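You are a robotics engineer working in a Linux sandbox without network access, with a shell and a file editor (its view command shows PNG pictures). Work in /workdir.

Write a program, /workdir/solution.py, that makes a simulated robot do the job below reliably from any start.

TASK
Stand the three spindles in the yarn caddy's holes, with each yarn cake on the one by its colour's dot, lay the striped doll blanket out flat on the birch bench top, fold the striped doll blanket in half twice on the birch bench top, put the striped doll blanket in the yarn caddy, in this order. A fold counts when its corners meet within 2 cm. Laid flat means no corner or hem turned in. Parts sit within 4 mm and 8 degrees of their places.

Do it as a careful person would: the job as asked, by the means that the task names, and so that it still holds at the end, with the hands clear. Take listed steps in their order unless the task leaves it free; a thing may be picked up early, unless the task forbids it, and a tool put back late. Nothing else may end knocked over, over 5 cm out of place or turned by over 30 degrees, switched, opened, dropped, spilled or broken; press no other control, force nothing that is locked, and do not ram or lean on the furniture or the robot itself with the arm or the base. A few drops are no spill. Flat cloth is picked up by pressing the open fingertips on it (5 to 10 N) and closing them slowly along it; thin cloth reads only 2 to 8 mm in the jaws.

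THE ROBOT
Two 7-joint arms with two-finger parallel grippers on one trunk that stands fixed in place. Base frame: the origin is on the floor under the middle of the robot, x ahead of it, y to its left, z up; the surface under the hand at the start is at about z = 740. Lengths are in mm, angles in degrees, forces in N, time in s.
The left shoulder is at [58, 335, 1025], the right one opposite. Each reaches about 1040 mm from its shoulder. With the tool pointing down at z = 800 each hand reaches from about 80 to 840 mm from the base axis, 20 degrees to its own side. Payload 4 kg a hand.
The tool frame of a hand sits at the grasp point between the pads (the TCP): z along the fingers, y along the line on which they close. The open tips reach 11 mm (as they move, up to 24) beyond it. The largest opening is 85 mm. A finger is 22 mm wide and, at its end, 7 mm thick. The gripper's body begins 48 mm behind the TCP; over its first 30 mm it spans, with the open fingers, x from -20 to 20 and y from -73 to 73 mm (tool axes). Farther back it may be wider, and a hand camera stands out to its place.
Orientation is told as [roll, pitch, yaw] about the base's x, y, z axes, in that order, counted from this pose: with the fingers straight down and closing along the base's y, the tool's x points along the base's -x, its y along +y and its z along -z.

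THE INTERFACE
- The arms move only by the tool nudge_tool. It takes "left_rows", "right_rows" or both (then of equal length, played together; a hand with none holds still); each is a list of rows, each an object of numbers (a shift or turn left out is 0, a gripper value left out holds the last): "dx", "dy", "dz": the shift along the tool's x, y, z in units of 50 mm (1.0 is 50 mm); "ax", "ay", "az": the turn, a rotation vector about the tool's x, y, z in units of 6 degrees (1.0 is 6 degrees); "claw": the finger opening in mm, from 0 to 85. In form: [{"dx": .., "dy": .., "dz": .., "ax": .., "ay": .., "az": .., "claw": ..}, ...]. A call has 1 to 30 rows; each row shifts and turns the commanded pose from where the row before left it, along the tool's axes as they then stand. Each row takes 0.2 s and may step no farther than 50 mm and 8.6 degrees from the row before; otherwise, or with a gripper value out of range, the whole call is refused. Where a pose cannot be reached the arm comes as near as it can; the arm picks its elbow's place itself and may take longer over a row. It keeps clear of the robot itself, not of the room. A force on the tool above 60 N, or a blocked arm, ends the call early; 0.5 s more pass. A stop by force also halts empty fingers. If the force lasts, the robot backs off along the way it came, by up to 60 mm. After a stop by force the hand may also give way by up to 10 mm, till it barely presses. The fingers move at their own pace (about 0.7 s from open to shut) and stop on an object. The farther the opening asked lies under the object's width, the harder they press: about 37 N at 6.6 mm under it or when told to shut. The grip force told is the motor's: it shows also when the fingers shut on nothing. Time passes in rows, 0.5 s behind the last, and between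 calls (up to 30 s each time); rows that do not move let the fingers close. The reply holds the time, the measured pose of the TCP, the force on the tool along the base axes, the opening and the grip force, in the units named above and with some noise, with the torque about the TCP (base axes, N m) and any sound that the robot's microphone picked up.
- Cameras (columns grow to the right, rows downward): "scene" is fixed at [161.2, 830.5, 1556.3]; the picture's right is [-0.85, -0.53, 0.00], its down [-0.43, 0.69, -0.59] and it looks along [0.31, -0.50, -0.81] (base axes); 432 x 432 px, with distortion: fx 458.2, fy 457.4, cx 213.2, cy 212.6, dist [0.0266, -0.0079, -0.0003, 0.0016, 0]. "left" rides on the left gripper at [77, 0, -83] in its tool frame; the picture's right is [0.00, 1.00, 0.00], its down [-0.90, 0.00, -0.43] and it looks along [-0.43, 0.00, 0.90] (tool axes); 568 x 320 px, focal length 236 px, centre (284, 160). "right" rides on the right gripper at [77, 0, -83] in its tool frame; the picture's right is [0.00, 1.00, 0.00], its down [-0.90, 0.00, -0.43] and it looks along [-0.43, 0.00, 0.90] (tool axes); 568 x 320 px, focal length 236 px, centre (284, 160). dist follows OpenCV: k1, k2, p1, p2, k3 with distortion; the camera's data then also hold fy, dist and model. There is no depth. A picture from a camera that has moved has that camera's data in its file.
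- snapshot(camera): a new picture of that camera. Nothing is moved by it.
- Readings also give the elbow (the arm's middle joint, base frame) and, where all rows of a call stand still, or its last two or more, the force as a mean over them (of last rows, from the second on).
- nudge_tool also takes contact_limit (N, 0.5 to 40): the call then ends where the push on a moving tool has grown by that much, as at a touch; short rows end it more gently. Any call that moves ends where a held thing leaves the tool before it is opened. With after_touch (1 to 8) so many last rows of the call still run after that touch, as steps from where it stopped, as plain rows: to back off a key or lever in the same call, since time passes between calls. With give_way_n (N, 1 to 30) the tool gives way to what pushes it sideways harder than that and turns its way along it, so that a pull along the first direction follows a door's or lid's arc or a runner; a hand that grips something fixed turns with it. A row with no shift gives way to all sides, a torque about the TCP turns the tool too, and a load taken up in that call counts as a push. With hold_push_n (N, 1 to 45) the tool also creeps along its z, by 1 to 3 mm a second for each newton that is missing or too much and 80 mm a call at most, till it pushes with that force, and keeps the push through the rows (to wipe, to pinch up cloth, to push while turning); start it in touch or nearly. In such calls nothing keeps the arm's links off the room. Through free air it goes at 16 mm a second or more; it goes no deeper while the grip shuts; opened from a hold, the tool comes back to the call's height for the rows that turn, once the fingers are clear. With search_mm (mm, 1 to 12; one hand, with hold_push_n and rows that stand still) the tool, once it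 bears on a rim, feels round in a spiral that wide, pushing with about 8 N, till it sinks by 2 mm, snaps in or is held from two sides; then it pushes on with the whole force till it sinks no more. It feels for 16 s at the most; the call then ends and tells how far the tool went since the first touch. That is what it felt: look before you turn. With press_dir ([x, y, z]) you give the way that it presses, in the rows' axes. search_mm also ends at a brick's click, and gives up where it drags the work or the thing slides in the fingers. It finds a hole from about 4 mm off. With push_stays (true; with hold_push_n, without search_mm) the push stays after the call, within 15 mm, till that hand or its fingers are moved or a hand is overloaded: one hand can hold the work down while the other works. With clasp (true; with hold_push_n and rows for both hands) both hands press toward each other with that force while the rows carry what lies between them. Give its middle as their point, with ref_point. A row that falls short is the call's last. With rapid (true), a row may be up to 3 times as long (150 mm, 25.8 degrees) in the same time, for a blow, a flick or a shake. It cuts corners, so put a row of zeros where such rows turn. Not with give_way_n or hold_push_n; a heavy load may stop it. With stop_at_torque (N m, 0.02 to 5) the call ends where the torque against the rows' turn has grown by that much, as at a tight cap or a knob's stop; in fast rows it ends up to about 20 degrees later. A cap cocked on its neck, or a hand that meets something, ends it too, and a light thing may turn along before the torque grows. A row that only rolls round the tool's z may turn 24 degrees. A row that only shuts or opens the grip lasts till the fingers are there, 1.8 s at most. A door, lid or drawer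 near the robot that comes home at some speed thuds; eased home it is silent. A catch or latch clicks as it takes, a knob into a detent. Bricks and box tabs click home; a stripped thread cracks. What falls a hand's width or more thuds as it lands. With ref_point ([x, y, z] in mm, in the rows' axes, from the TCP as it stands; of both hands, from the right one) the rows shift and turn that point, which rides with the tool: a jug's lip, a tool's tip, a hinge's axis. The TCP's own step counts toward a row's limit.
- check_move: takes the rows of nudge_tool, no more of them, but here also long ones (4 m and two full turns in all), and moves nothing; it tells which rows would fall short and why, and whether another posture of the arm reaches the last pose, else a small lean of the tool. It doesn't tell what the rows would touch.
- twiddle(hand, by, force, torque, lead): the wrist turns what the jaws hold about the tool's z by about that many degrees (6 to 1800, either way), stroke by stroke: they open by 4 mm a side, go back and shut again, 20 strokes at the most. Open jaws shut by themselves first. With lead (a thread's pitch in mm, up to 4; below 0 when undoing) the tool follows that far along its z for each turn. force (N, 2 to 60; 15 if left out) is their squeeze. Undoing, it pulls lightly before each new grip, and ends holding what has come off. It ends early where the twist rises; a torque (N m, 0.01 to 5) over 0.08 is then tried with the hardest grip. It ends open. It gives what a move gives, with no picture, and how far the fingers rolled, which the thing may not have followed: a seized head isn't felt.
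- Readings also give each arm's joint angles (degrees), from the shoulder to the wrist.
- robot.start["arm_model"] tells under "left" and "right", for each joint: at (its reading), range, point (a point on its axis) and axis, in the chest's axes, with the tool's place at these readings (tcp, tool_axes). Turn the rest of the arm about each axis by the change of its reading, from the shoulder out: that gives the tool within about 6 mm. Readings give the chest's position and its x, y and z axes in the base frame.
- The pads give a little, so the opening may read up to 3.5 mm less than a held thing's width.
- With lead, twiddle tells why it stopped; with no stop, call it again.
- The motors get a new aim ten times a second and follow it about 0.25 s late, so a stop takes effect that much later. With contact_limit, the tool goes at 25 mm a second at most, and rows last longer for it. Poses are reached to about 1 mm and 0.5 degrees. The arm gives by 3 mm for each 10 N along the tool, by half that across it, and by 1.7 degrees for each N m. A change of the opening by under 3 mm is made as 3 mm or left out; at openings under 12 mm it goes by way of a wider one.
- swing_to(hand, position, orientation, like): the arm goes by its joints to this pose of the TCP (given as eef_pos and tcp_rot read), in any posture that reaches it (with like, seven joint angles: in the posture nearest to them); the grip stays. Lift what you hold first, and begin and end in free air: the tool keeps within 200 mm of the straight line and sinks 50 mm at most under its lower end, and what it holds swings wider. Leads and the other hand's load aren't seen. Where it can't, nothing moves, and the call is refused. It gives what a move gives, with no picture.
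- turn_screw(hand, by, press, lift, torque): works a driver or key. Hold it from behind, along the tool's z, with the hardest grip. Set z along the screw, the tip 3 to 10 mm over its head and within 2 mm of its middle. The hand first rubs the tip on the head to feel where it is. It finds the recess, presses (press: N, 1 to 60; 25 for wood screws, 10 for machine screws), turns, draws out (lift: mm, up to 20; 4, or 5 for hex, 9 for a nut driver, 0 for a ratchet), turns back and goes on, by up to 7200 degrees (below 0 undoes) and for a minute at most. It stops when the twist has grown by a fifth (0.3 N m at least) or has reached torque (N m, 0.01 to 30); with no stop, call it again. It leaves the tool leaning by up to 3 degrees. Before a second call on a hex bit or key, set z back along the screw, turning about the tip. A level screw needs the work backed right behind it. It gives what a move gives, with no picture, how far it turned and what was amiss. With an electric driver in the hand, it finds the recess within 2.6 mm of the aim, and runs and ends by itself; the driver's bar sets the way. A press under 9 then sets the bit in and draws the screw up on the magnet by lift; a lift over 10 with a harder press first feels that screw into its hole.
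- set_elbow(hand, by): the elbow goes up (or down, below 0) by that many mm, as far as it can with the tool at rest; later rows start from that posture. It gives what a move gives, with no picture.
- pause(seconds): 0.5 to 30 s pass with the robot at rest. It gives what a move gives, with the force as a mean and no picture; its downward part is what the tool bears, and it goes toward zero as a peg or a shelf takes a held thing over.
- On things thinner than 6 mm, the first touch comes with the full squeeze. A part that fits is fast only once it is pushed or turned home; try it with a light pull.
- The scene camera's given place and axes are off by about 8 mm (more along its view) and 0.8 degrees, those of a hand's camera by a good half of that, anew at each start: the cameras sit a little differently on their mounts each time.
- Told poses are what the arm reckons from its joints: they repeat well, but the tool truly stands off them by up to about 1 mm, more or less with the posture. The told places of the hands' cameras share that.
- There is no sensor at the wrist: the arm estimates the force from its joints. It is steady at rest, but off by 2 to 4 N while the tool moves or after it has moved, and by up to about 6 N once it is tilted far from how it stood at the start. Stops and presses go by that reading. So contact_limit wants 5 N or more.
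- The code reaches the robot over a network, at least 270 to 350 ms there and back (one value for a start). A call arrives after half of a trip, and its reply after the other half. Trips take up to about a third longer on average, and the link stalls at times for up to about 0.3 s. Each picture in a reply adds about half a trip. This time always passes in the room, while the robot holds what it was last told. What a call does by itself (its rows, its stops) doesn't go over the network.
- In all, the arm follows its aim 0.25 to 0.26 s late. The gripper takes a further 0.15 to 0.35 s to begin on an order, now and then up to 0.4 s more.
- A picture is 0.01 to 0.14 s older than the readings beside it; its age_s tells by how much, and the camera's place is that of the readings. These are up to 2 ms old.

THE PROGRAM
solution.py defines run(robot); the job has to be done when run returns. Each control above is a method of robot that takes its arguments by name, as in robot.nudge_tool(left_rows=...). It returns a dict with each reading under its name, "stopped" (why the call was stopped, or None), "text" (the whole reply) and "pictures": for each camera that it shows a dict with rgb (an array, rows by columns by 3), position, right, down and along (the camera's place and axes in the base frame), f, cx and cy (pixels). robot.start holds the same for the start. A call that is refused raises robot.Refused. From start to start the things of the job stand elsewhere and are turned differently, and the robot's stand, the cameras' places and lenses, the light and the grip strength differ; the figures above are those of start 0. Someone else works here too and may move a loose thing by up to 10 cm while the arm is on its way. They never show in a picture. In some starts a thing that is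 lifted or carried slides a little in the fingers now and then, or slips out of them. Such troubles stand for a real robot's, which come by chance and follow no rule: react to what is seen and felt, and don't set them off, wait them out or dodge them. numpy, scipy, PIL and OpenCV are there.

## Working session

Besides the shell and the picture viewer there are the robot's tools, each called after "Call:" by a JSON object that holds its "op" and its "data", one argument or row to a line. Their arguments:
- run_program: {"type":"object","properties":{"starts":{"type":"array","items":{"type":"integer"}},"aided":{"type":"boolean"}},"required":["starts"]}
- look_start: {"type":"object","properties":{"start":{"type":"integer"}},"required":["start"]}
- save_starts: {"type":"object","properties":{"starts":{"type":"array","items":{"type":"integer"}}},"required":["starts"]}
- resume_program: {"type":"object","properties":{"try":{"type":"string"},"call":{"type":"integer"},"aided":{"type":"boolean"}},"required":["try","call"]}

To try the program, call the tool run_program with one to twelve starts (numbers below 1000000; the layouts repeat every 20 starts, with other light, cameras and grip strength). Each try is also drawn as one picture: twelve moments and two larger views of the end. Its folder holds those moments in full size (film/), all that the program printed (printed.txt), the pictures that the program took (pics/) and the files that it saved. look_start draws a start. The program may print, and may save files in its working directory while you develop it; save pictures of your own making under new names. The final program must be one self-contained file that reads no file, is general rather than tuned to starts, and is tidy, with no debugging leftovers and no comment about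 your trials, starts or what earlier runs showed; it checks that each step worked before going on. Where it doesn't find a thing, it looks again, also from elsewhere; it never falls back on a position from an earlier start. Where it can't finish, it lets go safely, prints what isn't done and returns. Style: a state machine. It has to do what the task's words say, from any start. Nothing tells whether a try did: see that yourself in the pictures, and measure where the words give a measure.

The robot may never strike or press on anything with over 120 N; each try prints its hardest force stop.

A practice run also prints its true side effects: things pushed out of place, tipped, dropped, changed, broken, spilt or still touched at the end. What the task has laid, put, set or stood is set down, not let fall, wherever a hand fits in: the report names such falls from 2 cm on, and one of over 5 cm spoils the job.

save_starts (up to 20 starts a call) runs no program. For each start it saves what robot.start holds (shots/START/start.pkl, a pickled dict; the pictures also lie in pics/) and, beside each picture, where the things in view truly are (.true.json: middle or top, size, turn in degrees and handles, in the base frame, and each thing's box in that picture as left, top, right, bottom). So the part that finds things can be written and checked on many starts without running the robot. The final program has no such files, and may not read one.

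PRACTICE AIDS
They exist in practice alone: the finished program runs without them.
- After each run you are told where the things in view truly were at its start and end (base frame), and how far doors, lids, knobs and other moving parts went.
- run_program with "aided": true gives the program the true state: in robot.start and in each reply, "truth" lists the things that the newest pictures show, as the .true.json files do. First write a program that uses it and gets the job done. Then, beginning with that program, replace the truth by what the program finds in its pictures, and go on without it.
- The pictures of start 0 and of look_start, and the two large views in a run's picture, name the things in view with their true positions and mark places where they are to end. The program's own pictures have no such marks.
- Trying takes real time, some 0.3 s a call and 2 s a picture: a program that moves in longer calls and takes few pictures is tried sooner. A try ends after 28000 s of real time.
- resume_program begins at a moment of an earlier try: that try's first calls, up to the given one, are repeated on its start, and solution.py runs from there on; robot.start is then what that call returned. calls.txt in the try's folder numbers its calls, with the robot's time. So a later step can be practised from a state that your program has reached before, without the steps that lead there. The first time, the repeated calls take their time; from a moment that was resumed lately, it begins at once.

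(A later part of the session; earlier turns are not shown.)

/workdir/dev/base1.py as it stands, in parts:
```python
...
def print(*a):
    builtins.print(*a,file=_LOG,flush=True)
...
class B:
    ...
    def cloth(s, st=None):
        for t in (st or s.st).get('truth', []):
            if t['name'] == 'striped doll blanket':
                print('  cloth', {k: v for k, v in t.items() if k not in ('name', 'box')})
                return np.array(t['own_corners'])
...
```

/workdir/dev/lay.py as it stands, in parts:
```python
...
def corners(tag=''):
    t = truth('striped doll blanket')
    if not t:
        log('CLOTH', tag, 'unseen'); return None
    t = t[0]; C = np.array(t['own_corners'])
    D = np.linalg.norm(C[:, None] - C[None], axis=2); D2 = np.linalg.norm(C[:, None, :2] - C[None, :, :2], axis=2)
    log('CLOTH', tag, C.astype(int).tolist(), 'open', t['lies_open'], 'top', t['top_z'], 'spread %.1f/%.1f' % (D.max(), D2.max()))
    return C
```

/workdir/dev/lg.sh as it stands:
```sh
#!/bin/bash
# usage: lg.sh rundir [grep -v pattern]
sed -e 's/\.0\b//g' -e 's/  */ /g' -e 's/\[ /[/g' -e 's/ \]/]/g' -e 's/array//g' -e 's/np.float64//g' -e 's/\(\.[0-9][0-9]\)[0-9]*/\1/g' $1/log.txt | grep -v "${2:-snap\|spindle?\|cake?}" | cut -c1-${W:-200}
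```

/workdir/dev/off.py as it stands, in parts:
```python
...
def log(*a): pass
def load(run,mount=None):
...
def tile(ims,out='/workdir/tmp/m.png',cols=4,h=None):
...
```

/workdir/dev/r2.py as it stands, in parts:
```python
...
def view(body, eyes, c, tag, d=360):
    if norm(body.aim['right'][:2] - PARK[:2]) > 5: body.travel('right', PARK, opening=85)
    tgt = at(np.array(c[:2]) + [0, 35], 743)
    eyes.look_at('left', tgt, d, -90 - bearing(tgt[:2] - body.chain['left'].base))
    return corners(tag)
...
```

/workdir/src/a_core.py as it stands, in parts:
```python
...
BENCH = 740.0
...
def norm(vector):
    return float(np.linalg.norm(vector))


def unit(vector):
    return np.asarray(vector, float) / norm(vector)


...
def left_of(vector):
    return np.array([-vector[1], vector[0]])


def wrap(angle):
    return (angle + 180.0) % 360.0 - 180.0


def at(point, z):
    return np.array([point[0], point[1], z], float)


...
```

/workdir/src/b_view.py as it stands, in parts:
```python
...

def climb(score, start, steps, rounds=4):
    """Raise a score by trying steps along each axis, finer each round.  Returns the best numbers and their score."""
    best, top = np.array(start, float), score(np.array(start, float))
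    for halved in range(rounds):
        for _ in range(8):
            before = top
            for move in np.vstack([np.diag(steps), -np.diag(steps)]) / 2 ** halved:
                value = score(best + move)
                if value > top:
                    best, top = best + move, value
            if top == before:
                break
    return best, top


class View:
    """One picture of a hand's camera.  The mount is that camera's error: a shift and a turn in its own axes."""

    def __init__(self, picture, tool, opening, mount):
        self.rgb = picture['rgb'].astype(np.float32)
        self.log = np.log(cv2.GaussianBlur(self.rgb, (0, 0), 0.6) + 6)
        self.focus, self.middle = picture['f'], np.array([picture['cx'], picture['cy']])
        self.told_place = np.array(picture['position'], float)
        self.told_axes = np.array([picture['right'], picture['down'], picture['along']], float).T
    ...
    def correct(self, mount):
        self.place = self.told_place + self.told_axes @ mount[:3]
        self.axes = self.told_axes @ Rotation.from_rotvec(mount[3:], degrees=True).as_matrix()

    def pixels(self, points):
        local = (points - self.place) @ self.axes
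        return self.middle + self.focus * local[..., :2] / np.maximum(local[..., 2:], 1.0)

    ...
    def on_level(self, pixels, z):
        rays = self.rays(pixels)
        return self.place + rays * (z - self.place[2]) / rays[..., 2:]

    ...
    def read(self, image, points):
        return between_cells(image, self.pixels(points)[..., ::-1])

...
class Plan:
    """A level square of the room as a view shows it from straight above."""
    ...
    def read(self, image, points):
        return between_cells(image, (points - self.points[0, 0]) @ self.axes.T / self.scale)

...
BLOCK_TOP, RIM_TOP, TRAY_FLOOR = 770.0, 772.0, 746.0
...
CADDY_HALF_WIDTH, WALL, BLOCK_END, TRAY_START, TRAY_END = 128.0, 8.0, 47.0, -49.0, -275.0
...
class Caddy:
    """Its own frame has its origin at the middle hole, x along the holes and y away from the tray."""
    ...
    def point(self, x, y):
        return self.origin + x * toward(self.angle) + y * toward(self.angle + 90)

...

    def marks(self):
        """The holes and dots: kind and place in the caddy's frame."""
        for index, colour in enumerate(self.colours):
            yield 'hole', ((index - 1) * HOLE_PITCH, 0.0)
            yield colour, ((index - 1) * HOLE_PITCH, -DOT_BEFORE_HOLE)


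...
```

View /workdir/tmp/m.png

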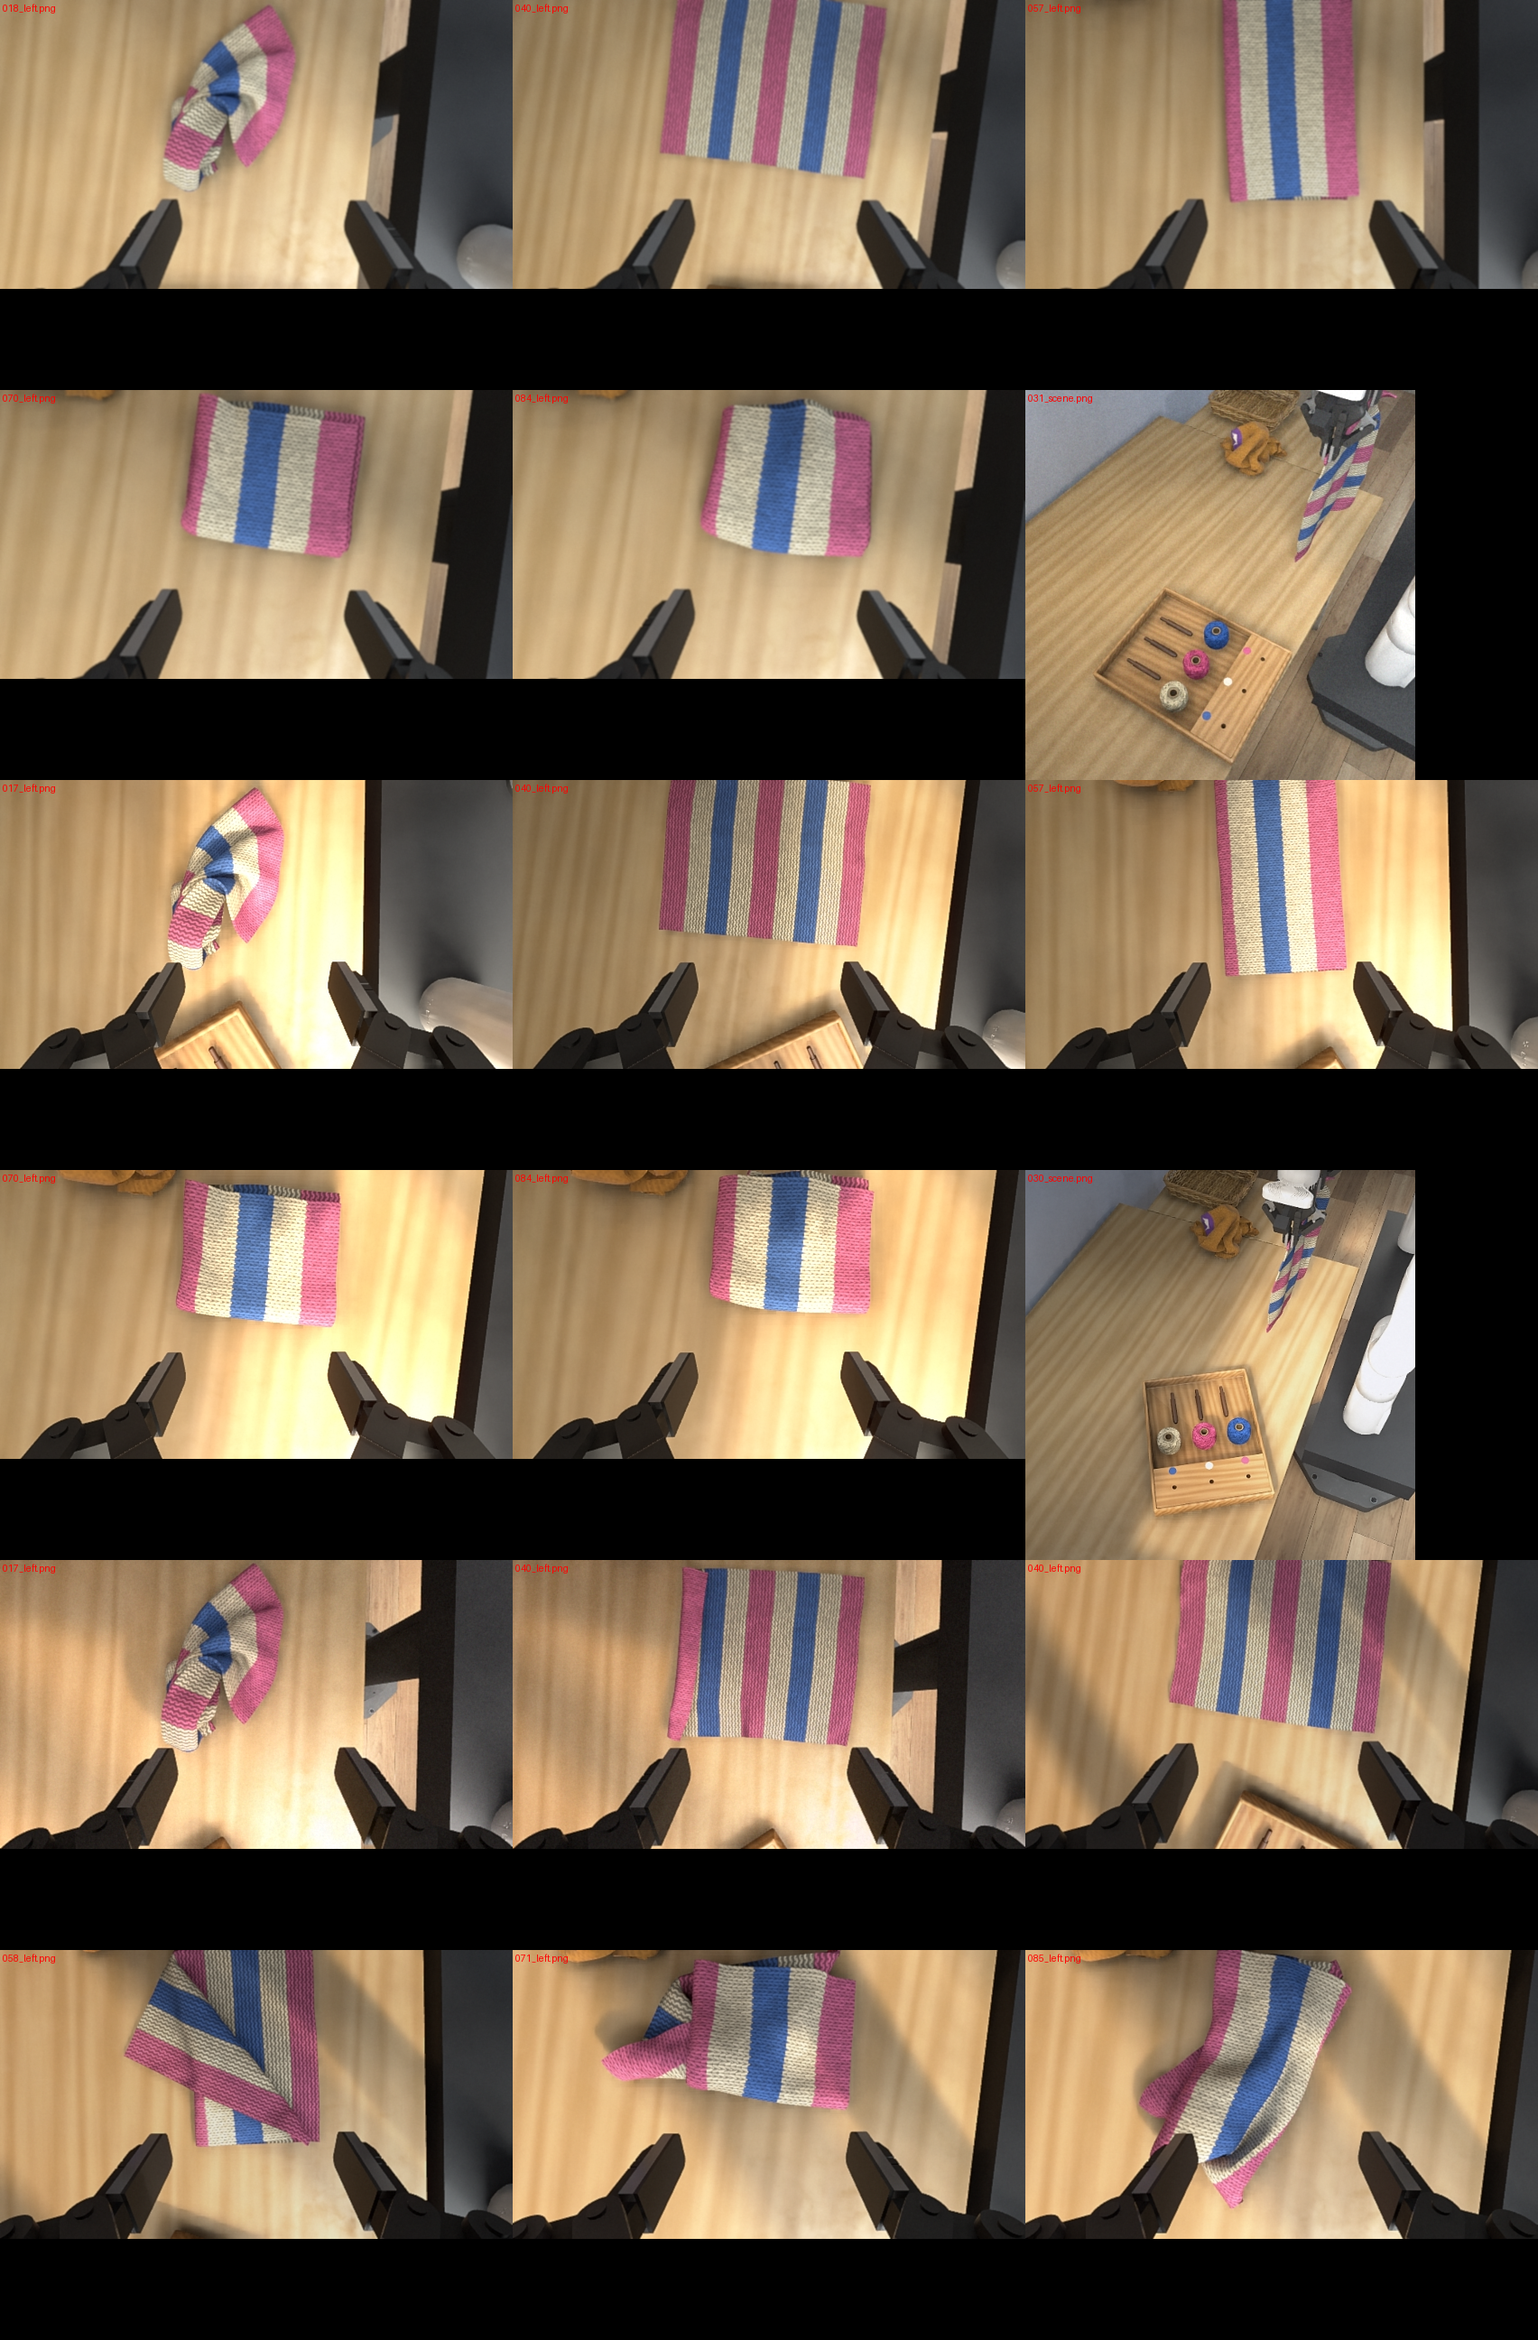

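```bash
cd /workdir && for s in 0 3 9 12 14 15; do echo "== $s"; W=130 dev/lg.sh runs/022_start$s | sed -n '/CLOTH folded twice/,$p' | grep "nudge" | sed -n '3,8p' | sed 's/q \[.*\] t/t/; s/nudge l//'; done; grep -n "" runs/022_start3/calls.txt | sed -n '66,76p' | cut -c1-150
```

```text
== 0
 #54  [350.2 -46.6 764.7 -45.6 -0.1 10.1] F [-0.4 0.4 9.] o 56.7 2 t142/963 
 #55  [363. -35.4 768.6 -45.5 0.1 25.2] F [-2. 0.2 11.5] o 8.8 37 t145/1013 
 #56  [363. -35.4 768.6 -45.5 0.1 25.2] F [-2. 0.2 11.5] o 8.8 37 t146/1026 
 #57  [471.6 72.4 984.4 -45.6 -0.2 24.8] F [-0.5 0.2 -0.8] o 8.1 37 t150/1061 
 #59  [354.6 -42.2 771.6 -45.5 -0.2 25.3] F [1.1 1.1 6.3] o 8.1 37 t154/1105 
 #60  [354.6 -42.5 772.8 -45.5 -0.1 25.4] F [-0.4 -1.3 -0.5] o 50.4 0 t156/1138 
== 3
 #54  [355.8 -127.6 765.6 -44.7 -0.1 10.1] F [0. 2.5 6.] o 56.7 1 t142/705 
 #55  [367.7 -116.5 769.3 -44.5 0.4 24.9] F [-0.5 0.8 8.1] o 10 19 t146/760 
 #56  [367.8 -116.8 769.2 -44.8 0.1 25.1] F [-0.4 1.2 8.9] o 10 20 t147/790 
 #57  [481.2 0.3 983.4 -44.8 0.2 -0.1] F [1.9 1.8 0.1] o 9.2 18 t150/857 
 #59  [367.1 -116.9 773.1 -44.6 0.2 0.3] F [2.2 3.6 5.6] o 9.2 18 t154/905 
 #60  [367.3 -117.6 774.6 -44.7 0.3 0.6] F [1.9 1.3 -0.6] o 49.7 0 t157/936 
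== 9
 #54  [352.1 -121.7 765.3 -43.9 0.1 10.1] F [-1. -0.8 5.] o 56.1 2 t142/787 
 #55  [363.6 -110.8 769.3 -43.9 0.2 24.9] F [-1.7 -1.6 9.4] o 8.2 33 t145/838 
 #56  [363.6 -110.8 769.3 -43.9 0.2 24.9] F [-1.6 -1.8 9.] o 8.2 34 t146/866 
 #57  [480.8 10.8 984.1 -44.2 0.1 -14.7] F [-1.1 -0.2 -0.5] o 6.8 29 t149/924 
 #59  [369.4 -106.3 775.9 -44. 0.1 -14.8] F [1.2 3.9 13.7] o 6.8 29 t153/993 
 #60  [368.3 -109.1 780.4 -44.1 0.4 -14.4] F [-1. 0. 2.8] o 50 0 t156/1031 
== 12
 #54  [361.2 -55.8 765.5 -43.5 -0. 10.2] F [-2.2 1.6 9.5] o 56.8 2 t142/1075 
 #55  [372.5 -45.6 768.8 -43.6 0.1 25.2] F [-5.2 -0.1 12.4] o 9.6 24 t145/1111 
 #56  [372.5 -45.6 768.8 -43.6 -0. 25.2] F [-4.8 0.2 12.6] o 9.6 24 t146/1124 
 #57  [484.2 74.1 980.8 -43.5 -0.1 0.2] F [-0.8 -0.4 -1.3] o 8.8 22 t150/1165 
 #59  [374.2 -44.1 774.6 -43.4 0.2 0.8] F [0.5 6. 17.7] o 8.8 23 t153/1204 
 #60  [374.6 -44.7 778.1 -43.4 0.3 1.3] F [-1.9 0.5 0.2] o 50.4 0 t156/1219 
== 14
 #54  [351. -91. 765.1 -45. -0.2 10.2] F [-2.2 3.5 8.3] o 56.7 2 t144/1076 
 #55  [363. -80.9 768.7 -44.9 0. 25.2] F [-2.4 -0.2 11.6] o 9.3 31 t148/1119 
 #56  [363. -80.9 768.7 -44.9 0. 25.2] F [-2.4 -0.2 11.9] o 9.3 31 t149/1134 
 #57  [471.4 28.2 984.9 -45. -0.2 25.1] F [-3.1 0.3 -0.2] o 8.7 30 t152/1177 
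 #59  [356. -86.9 772.3 -44.9 0. 25.8] F [0. 3.2 6.3] o 8.7 31 t156/1213 
 #60  [356.7 -87.6 773.9 -44.8 0. 26.3] F [-1.8 1. 0.2] o 50.1 0 t159/1238 
== 15
 #54  [340.5 -93.2 765.3 -47.4 0.1 10.2] F [-0.1 0. 5.9] o 56.8 1 t141/701 
 #55  [353.3 -81.9 769. -47.6 0.1 25.2] F [-2.1 2. 10.7] o 8.5 43 t144/750 
 #56  [353.2 -81.9 769.2 -47.6 0.1 25.2] F [-1. 1.6 9.3] o 8.5 42 t145/775 
 #57  [477.5 31.9 983.8 -47.5 -0.1 -14.9] F [-0.9 0.6 -0.8] o 7.6 42 t148/846 
 #59  [359.6 -78.9 778. -47.4 0.5 -14.4] F [2.2 5.8 16.5] o 7.6 40 t152/911 
 #60  [358.6 -80.2 782.8 -47.5 0.6 -14.2] F [-1. 1. 2.2] o 49.9 0 t155/955 
```

```bash
cd /workdir && cat > dev/bl.py <<'E'
exec(open('/workdir/dev/off.py').read())
import re
def mount_of(run):
    l=[x for x in open(run+'/log.txt') if x.startswith('caddy ')][-1]
    nums=lambda s:[float(x) for x in re.findall(r'-?\d+\.?\d*',s)]
    a=nums(l[:l.index('mount')]); m=np.array(nums(l[l.index('mount'):l.index('miss')])); o=np.array(nums(l[l.index('offset'):]))
    return Caddy(a[:2],a[2],('pink','cream','blue')),m,o
def views(run):
    caddy,m,o=mount_of(run); vs=load(run,{'left':m,'right':np.zeros(6)})
    for v in vs:
        v.told_place-=o; v.correct(m); v.caddy=caddy
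        t=[t for t in (v.truth or []) if 'blanket' in t['name']]; v.C=np.array(t[0]['own_corners']) if t else None; v.t=t[0] if t else None
    return vs
def px(plan,p,k=1): 
    c=(np.asarray(p)[:2]-plan.points[0,0])@plan.axes.T/plan.scale*k
    return int(round(c[1])),int(round(c[0]))
E
cat > tmp/a.py <<'E'
exec(open('/workdir/dev/bl.py').read())
ims=[]
for s in (0,12,4):
    v=views(f'runs/022_start{s}')[5]; C=v.C
    pl=Plan(v,(C[2]+C[3])[:2]/2+[20,0],748,130,0.4); im=np.clip(pl.rgb,0,255).astype(np.uint8).copy()
    for c in C[2:]: cv2.circle(im,px(pl,c),4,(0,255,0),1)
    hb, ha = unit([0.6, 0.8]), unit([0.55, -0.83])
    for e,n in ((C[2][:2]-15*hb,left_of(hb)),(C[3][:2]-15*ha,-left_of(ha))):
        for d in (-34,6): cv2.line(im,px(pl,e+d*n+11*left_of(n)),px(pl,e+d*n-11*left_of(n)),(0,0,0),2)
    ims.append(im)
tile(ims,cols=3)
E
python3 tmp/a.py
```

```text
(no output)
```

View /workdir/tmp/m.png

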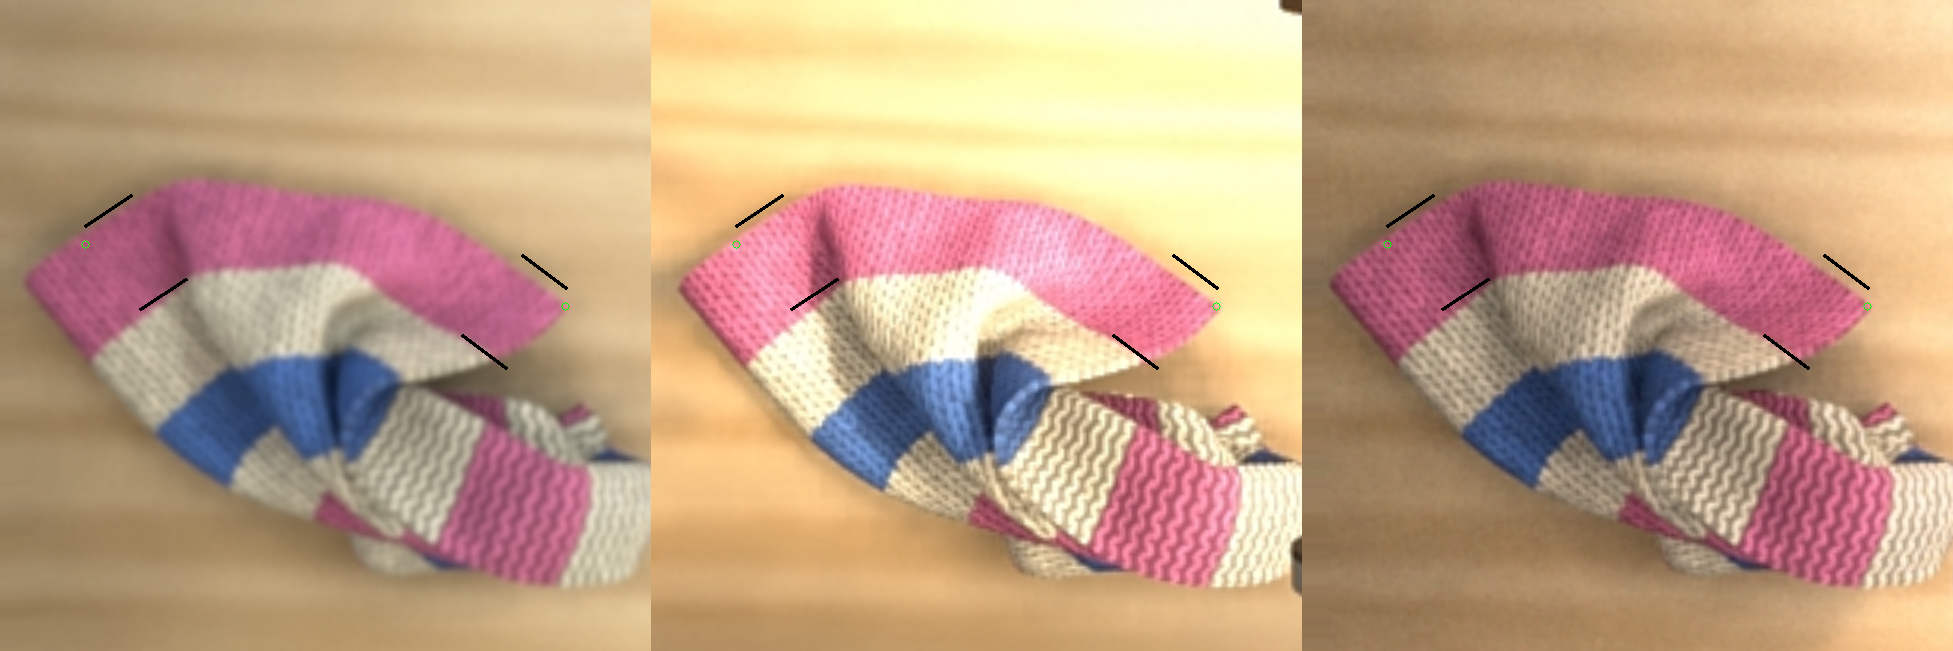

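```bash
cd /workdir && cat > src/e_cloth.py <<'E'
# ---------------------------------------------------------------- the blanket in pictures

BLANKET_LENGTH, BLANKET_WIDTH, STRIPE = 337.0, 275.0, 37.5
CRUMPLED, FLAT, HALVED, QUARTERED = range(4)
# For each shape: the height of its rim, its least and greatest size across and along the stripes, its blue
# stripes, and how much of a corner may be rounded off.
SHAPES = {FLAT: (3.0, (328, 346), (267, 284), 2, 7.0),
          HALVED: (9.0, (158, 180), (268, 292), 1, 14.0),
          QUARTERED: (16.0, (158, 186), (128, 160), 1, 22.0)}


def grown(mask, cells):
    return cv2.distanceTransform((~mask).astype(np.uint8), cv2.DIST_L2, 5) <= cells


def blobs(mask, least):
    """The connected parts of a mask that have some least number of cells, largest first."""
    _, labels, stats, _ = cv2.connectedComponentsWithStats(mask.astype(np.uint8))
    sizes = stats[1:, cv2.CC_STAT_AREA]
    return [labels == index + 1 for index in np.argsort(-sizes) if sizes[index] >= least]


class Stripes:
    """The blanket as a view shows it on a level: its pink and blue stripes, and the cloth that they span.

    Colours within the outline of some other thing, given as points on it, are left out.
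    """

    def __init__(self, view, middle, level, other):
        self.view, self.middle, self.other = view, middle, other
        self.plan = plan = Plan(view, middle, level, 380)
        red, green, blue = np.moveaxis(cv2.GaussianBlur(plan.log, (0, 0), 1), -1, 0)
        allowed = plan.seen.astype(np.uint8)
        outline = view.on_level(view.pixels(other), level)[:, :2] - plan.points[0, 0]
        cv2.fillConvexPoly(allowed, cv2.convexHull(outline[:, ::-1].astype(np.int32)), 0)
        rosy = red - 2 * green + blue > 0.45
        pink, blue = (sum(blobs(mask & (allowed > 0), 120), np.zeros_like(rosy))
                      for mask in (rosy & (red > blue + 0.1), ~rosy & (blue > red + 0.45)))
        parts = blobs(~grown(~grown(pink | blue, 32), 30), 4000)
        self.cloth = next((part for part in parts if (part & pink).sum() > 800), np.zeros_like(pink))
        self.pink, self.blue = pink & self.cloth, blue & self.cloth
        self.found = bool(self.cloth.any())
        self.whole = self.found and bool(plan.seen[grown(self.cloth, 6)].all())
        self.points = plan.points[self.pink | self.blue]

    def centre(self):
        return (self.points.min(0) + self.points.max(0)) / 2

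    def covers(self, mask, points):
        return self.plan.read(mask.astype(np.uint8), points) > 0.5

    def corners(self, shape, ground=BENCH):
        """The corners [end][side], if the blanket lies in this shape.  A folded one has its hems at end 0."""
        height, across_range, along_range, blue_stripes, rounding = SHAPES[shape]
        seen = Stripes(self.view, self.middle, ground + height, self.other)
        stripes = blobs(seen.blue, 1500)
        if not seen.whole or len(stripes) != blue_stripes:
            return None
        along = np.linalg.eigh(np.cov(seen.plan.points[stripes[0]].T))[1][:, 1]
        axes = np.array([left_of(along), along])
        across = seen.points @ axes[0]
        if np.median(seen.plan.points[stripes[0]] @ axes[0]) < (across.min() + across.max()) / 2:
            axes[0] *= -1
        own = seen.points @ axes.T
        corners, cut = np.zeros((2, 2, 2)), []
        for end, side in itertools.product((0, 1), repeat=2):
            outward = own * [2 * end - 1, 2 * side - 1]
            near = outward[np.linalg.norm(outward - outward[outward.sum(1).argmax()], axis=1) < 42]
            corner = np.percentile(near, 99, axis=0)
            cut.append(np.linalg.norm(near - corner, axis=1).min())
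            corners[end, side] = corner * [2 * end - 1, 2 * side - 1] @ axes
        acrosses = np.r_[np.linalg.norm(corners[0] - corners[1], axis=1), np.ptp(own[:, 0])]
        alongs = np.r_[np.linalg.norm(corners[:, 0] - corners[:, 1], axis=1), np.ptp(own[:, 1])]
        filled = min(stripe.sum() for stripe in stripes) / (STRIPE * alongs[-1])
        log('   shape', shape, 'across', acrosses, 'along', alongs, 'cut', np.array(cut), 'filled %.2f' % filled)  #DBG
        fits = all(low <= size <= high for sizes, (low, high) in ((acrosses, across_range), (alongs, along_range))
                   for size in sizes)
        return corners if fits and max(cut) < rounding and filled > 0.8 else None

    def hems(self):
        """Stretches of pink hem with bare ground beside them, longest first; the cloth lies to their left."""
        stretches = []
        for stripe in blobs(self.pink, 1200):
            cells = cv2.findContours(stripe.astype(np.uint8), cv2.RETR_EXTERNAL, cv2.CHAIN_APPROX_NONE)[0][0][:, 0]
            line = ndimage.gaussian_filter1d(self.plan.points[cells[:, 1], cells[:, 0]], 3, axis=0, mode='wrap')
            way = np.r_[0, np.cumsum(np.linalg.norm(np.diff(line, axis=0), axis=1))]
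            line = np.stack([np.interp(np.arange(way[-1]), way, axis) for axis in line.T], 1)
            ahead, behind = (np.arctan2(*(sign * (np.roll(line, -sign * 14, 0) - line)).T[::-1]) for sign in (1, -1))
            bend = abs(wrap(np.degrees(ahead - behind)))
            sharp = (bend > 52) & (bend == ndimage.maximum_filter1d(bend, 21, mode='wrap'))
            inward = np.c_[-np.sin(ahead) - np.sin(behind), np.cos(ahead) + np.cos(behind)] / 2
            free = ndimage.median_filter(~self.covers(self.cloth, line - 14 * inward), 15, mode='wrap') & ~sharp
            order = np.roll(np.arange(len(line)), -free.argmin())
            for run, in ndimage.find_objects(ndimage.label(free[order])[0]):
                picked = order[run]
                if len(picked) > 55 and self.covers(self.pink, (line + 23 * inward)[picked]).mean() > 0.5:
                    stretches.append(line[picked])
        return sorted(stretches, key=len, reverse=True)

    def clutter(self):
        """Points where something other than the blanket lies, told by its not having the bench's hue."""
        plan = Plan(self.view, self.middle, BENCH, 520, 4)
        hue = cv2.blur(plan.log[..., [0, 2]] - plan.log[..., [1]], (3, 3))
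        plain = plan.seen & (plan.rgb.max(-1) < 245) & ~self.covers(grown(self.cloth, 50), plan.points)
        odd = plain & (np.linalg.norm(hue - np.median(hue[plain], 0), axis=-1) > 0.36)
        return plan.points[sum(blobs(odd, 120), np.zeros_like(odd))]
E
python3 - <<'E'
import re
p='/workdir/src/b_view.py'; s=open(p).read()
a=s.index('def climb'); b=s.index('class View:')
s=s[:a]+s[b:]
s=s.replace('''    def marks(self):''','''    def top_gear(self):
        """The corners of the room over the block that the dots and the cakes take up."""
        return np.array([at(self.point(x, y), z) for x in (-115, 115) for y, z in
                         ((TRAY_START, BLOCK_TOP), (-32, BLOCK_TOP + 42), (35, BLOCK_TOP + 42), (35, BLOCK_TOP))])

    def marks(self):''')
open(p,'w').write(s)
E
cat > tmp/a.py <<'E'
exec(open('/workdir/dev/bl.py').read())
def log(*a): print(*a)
ims=[]
for s,ks in ((0,(5,6,7,8,9)),(12,(5,8,9)),(4,(5,6)),(17,(7,8,9)),(3,(5,9)),(9,(5,)),):
    vs=views(f'runs/022_start{s}')
    for k in ks:
        v=vs[k]; mid=np.array(v.t['centre'][:2]); t=time.time()
        st=Stripes(v,mid,746,v.caddy.top_gear())
        im=np.clip(st.plan.rgb,0,255).astype(np.uint8).copy(); im[~st.plan.seen]=0
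        for m,c in ((st.pink,(255,255,255)),(st.blue,(0,255,255)),(st.cloth,(0,0,0))):
            cv2.drawContours(im,cv2.findContours(m.astype(np.uint8),cv2.RETR_LIST,cv2.CHAIN_APPROX_NONE)[0],-1,c,1)
        hs=st.hems()
        for h in hs:
            cv2.polylines(im,[np.array([px(st.plan,p) for p in h])],False,(0,255,0),2); cv2.circle(im,px(st.plan,h[0]),5,(0,255,0),-1)
        for p in st.clutter(): cv2.circle(im,px(st.plan,p),1,(255,0,0),-1)
        print(s,k,st.whole,[len(h) for h in hs],'%.2f'%(time.time()-t))
        for sh in (1,2,3):
            c=st.corners(sh)
            if c is not None: print('  ==',sh,c.reshape(4,2).round().tolist(),v.C[:,:2].tolist())
        ims.append(im[130:630,100:660])
tile(ims,cols=4,h=400)
E
python3 tmp/a.py
```

```text
0 5 True [237] 0.21
   shape 2 across [113.9 155.7 186.2] along [200.8 171.1 205.8] cut [11.3 31.  10.2 13.3] filled 0.35
0 6 False [268, 244] 0.15
0 7 False [254] 0.14
0 8 False [181] 0.12
0 9 True [175] 0.12
   shape 2 across [157.3 174.2 175.1] along [147.2 131.8 157.1] cut [9.2 6.5 3.1 5. ] filled 0.92
   shape 3 across [152.3 169.1 170.1] along [142.1 127.9 152.2] cut [9.1 5.7 3.2 5.7] filled 0.89
12 5 True [234] 0.12
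   shape 2 across [113.3 151.3 184.7] along [200.5 167.6 204.8] cut [11.2 28.6  9.5 12.7] filled 0.32
   shape 3 across [111.2 153.9 180.4] along [192.5 163.9 199.2] cut [11.5 30.6  9.3 12.5] filled 0.31
12 8 True [140] 0.12
   shape 2 across [171.2 174.8 175.8] along [140.9 142.6 146.3] cut [2.8 1.7 1.  3.7] filled 0.89
   shape 3 across [166.1 169.1 170.1] along [136.6 138.4 142.1] cut [3.4 0.9 1.1 3.6] filled 0.86
  == 3 [[353.0, -69.0], [343.0, 68.0], [519.0, -62.0], [512.0, 76.0]] [[349.0, -65.0], [352.0, -56.0], [352.0, -70.0], [349.0, -70.0]]
12 9 False [176] 0.12
4 5 False [237, 56] 0.13
4 6 False [273, 270] 0.13
17 7 False [250, 181, 62] 0.15
17 8 False [130, 82, 58] 0.13
17 9 False [193] 0.13
3 5 False [237] 0.14
3 9 False [147, 85] 0.13
9 5 False [237] 0.13
```

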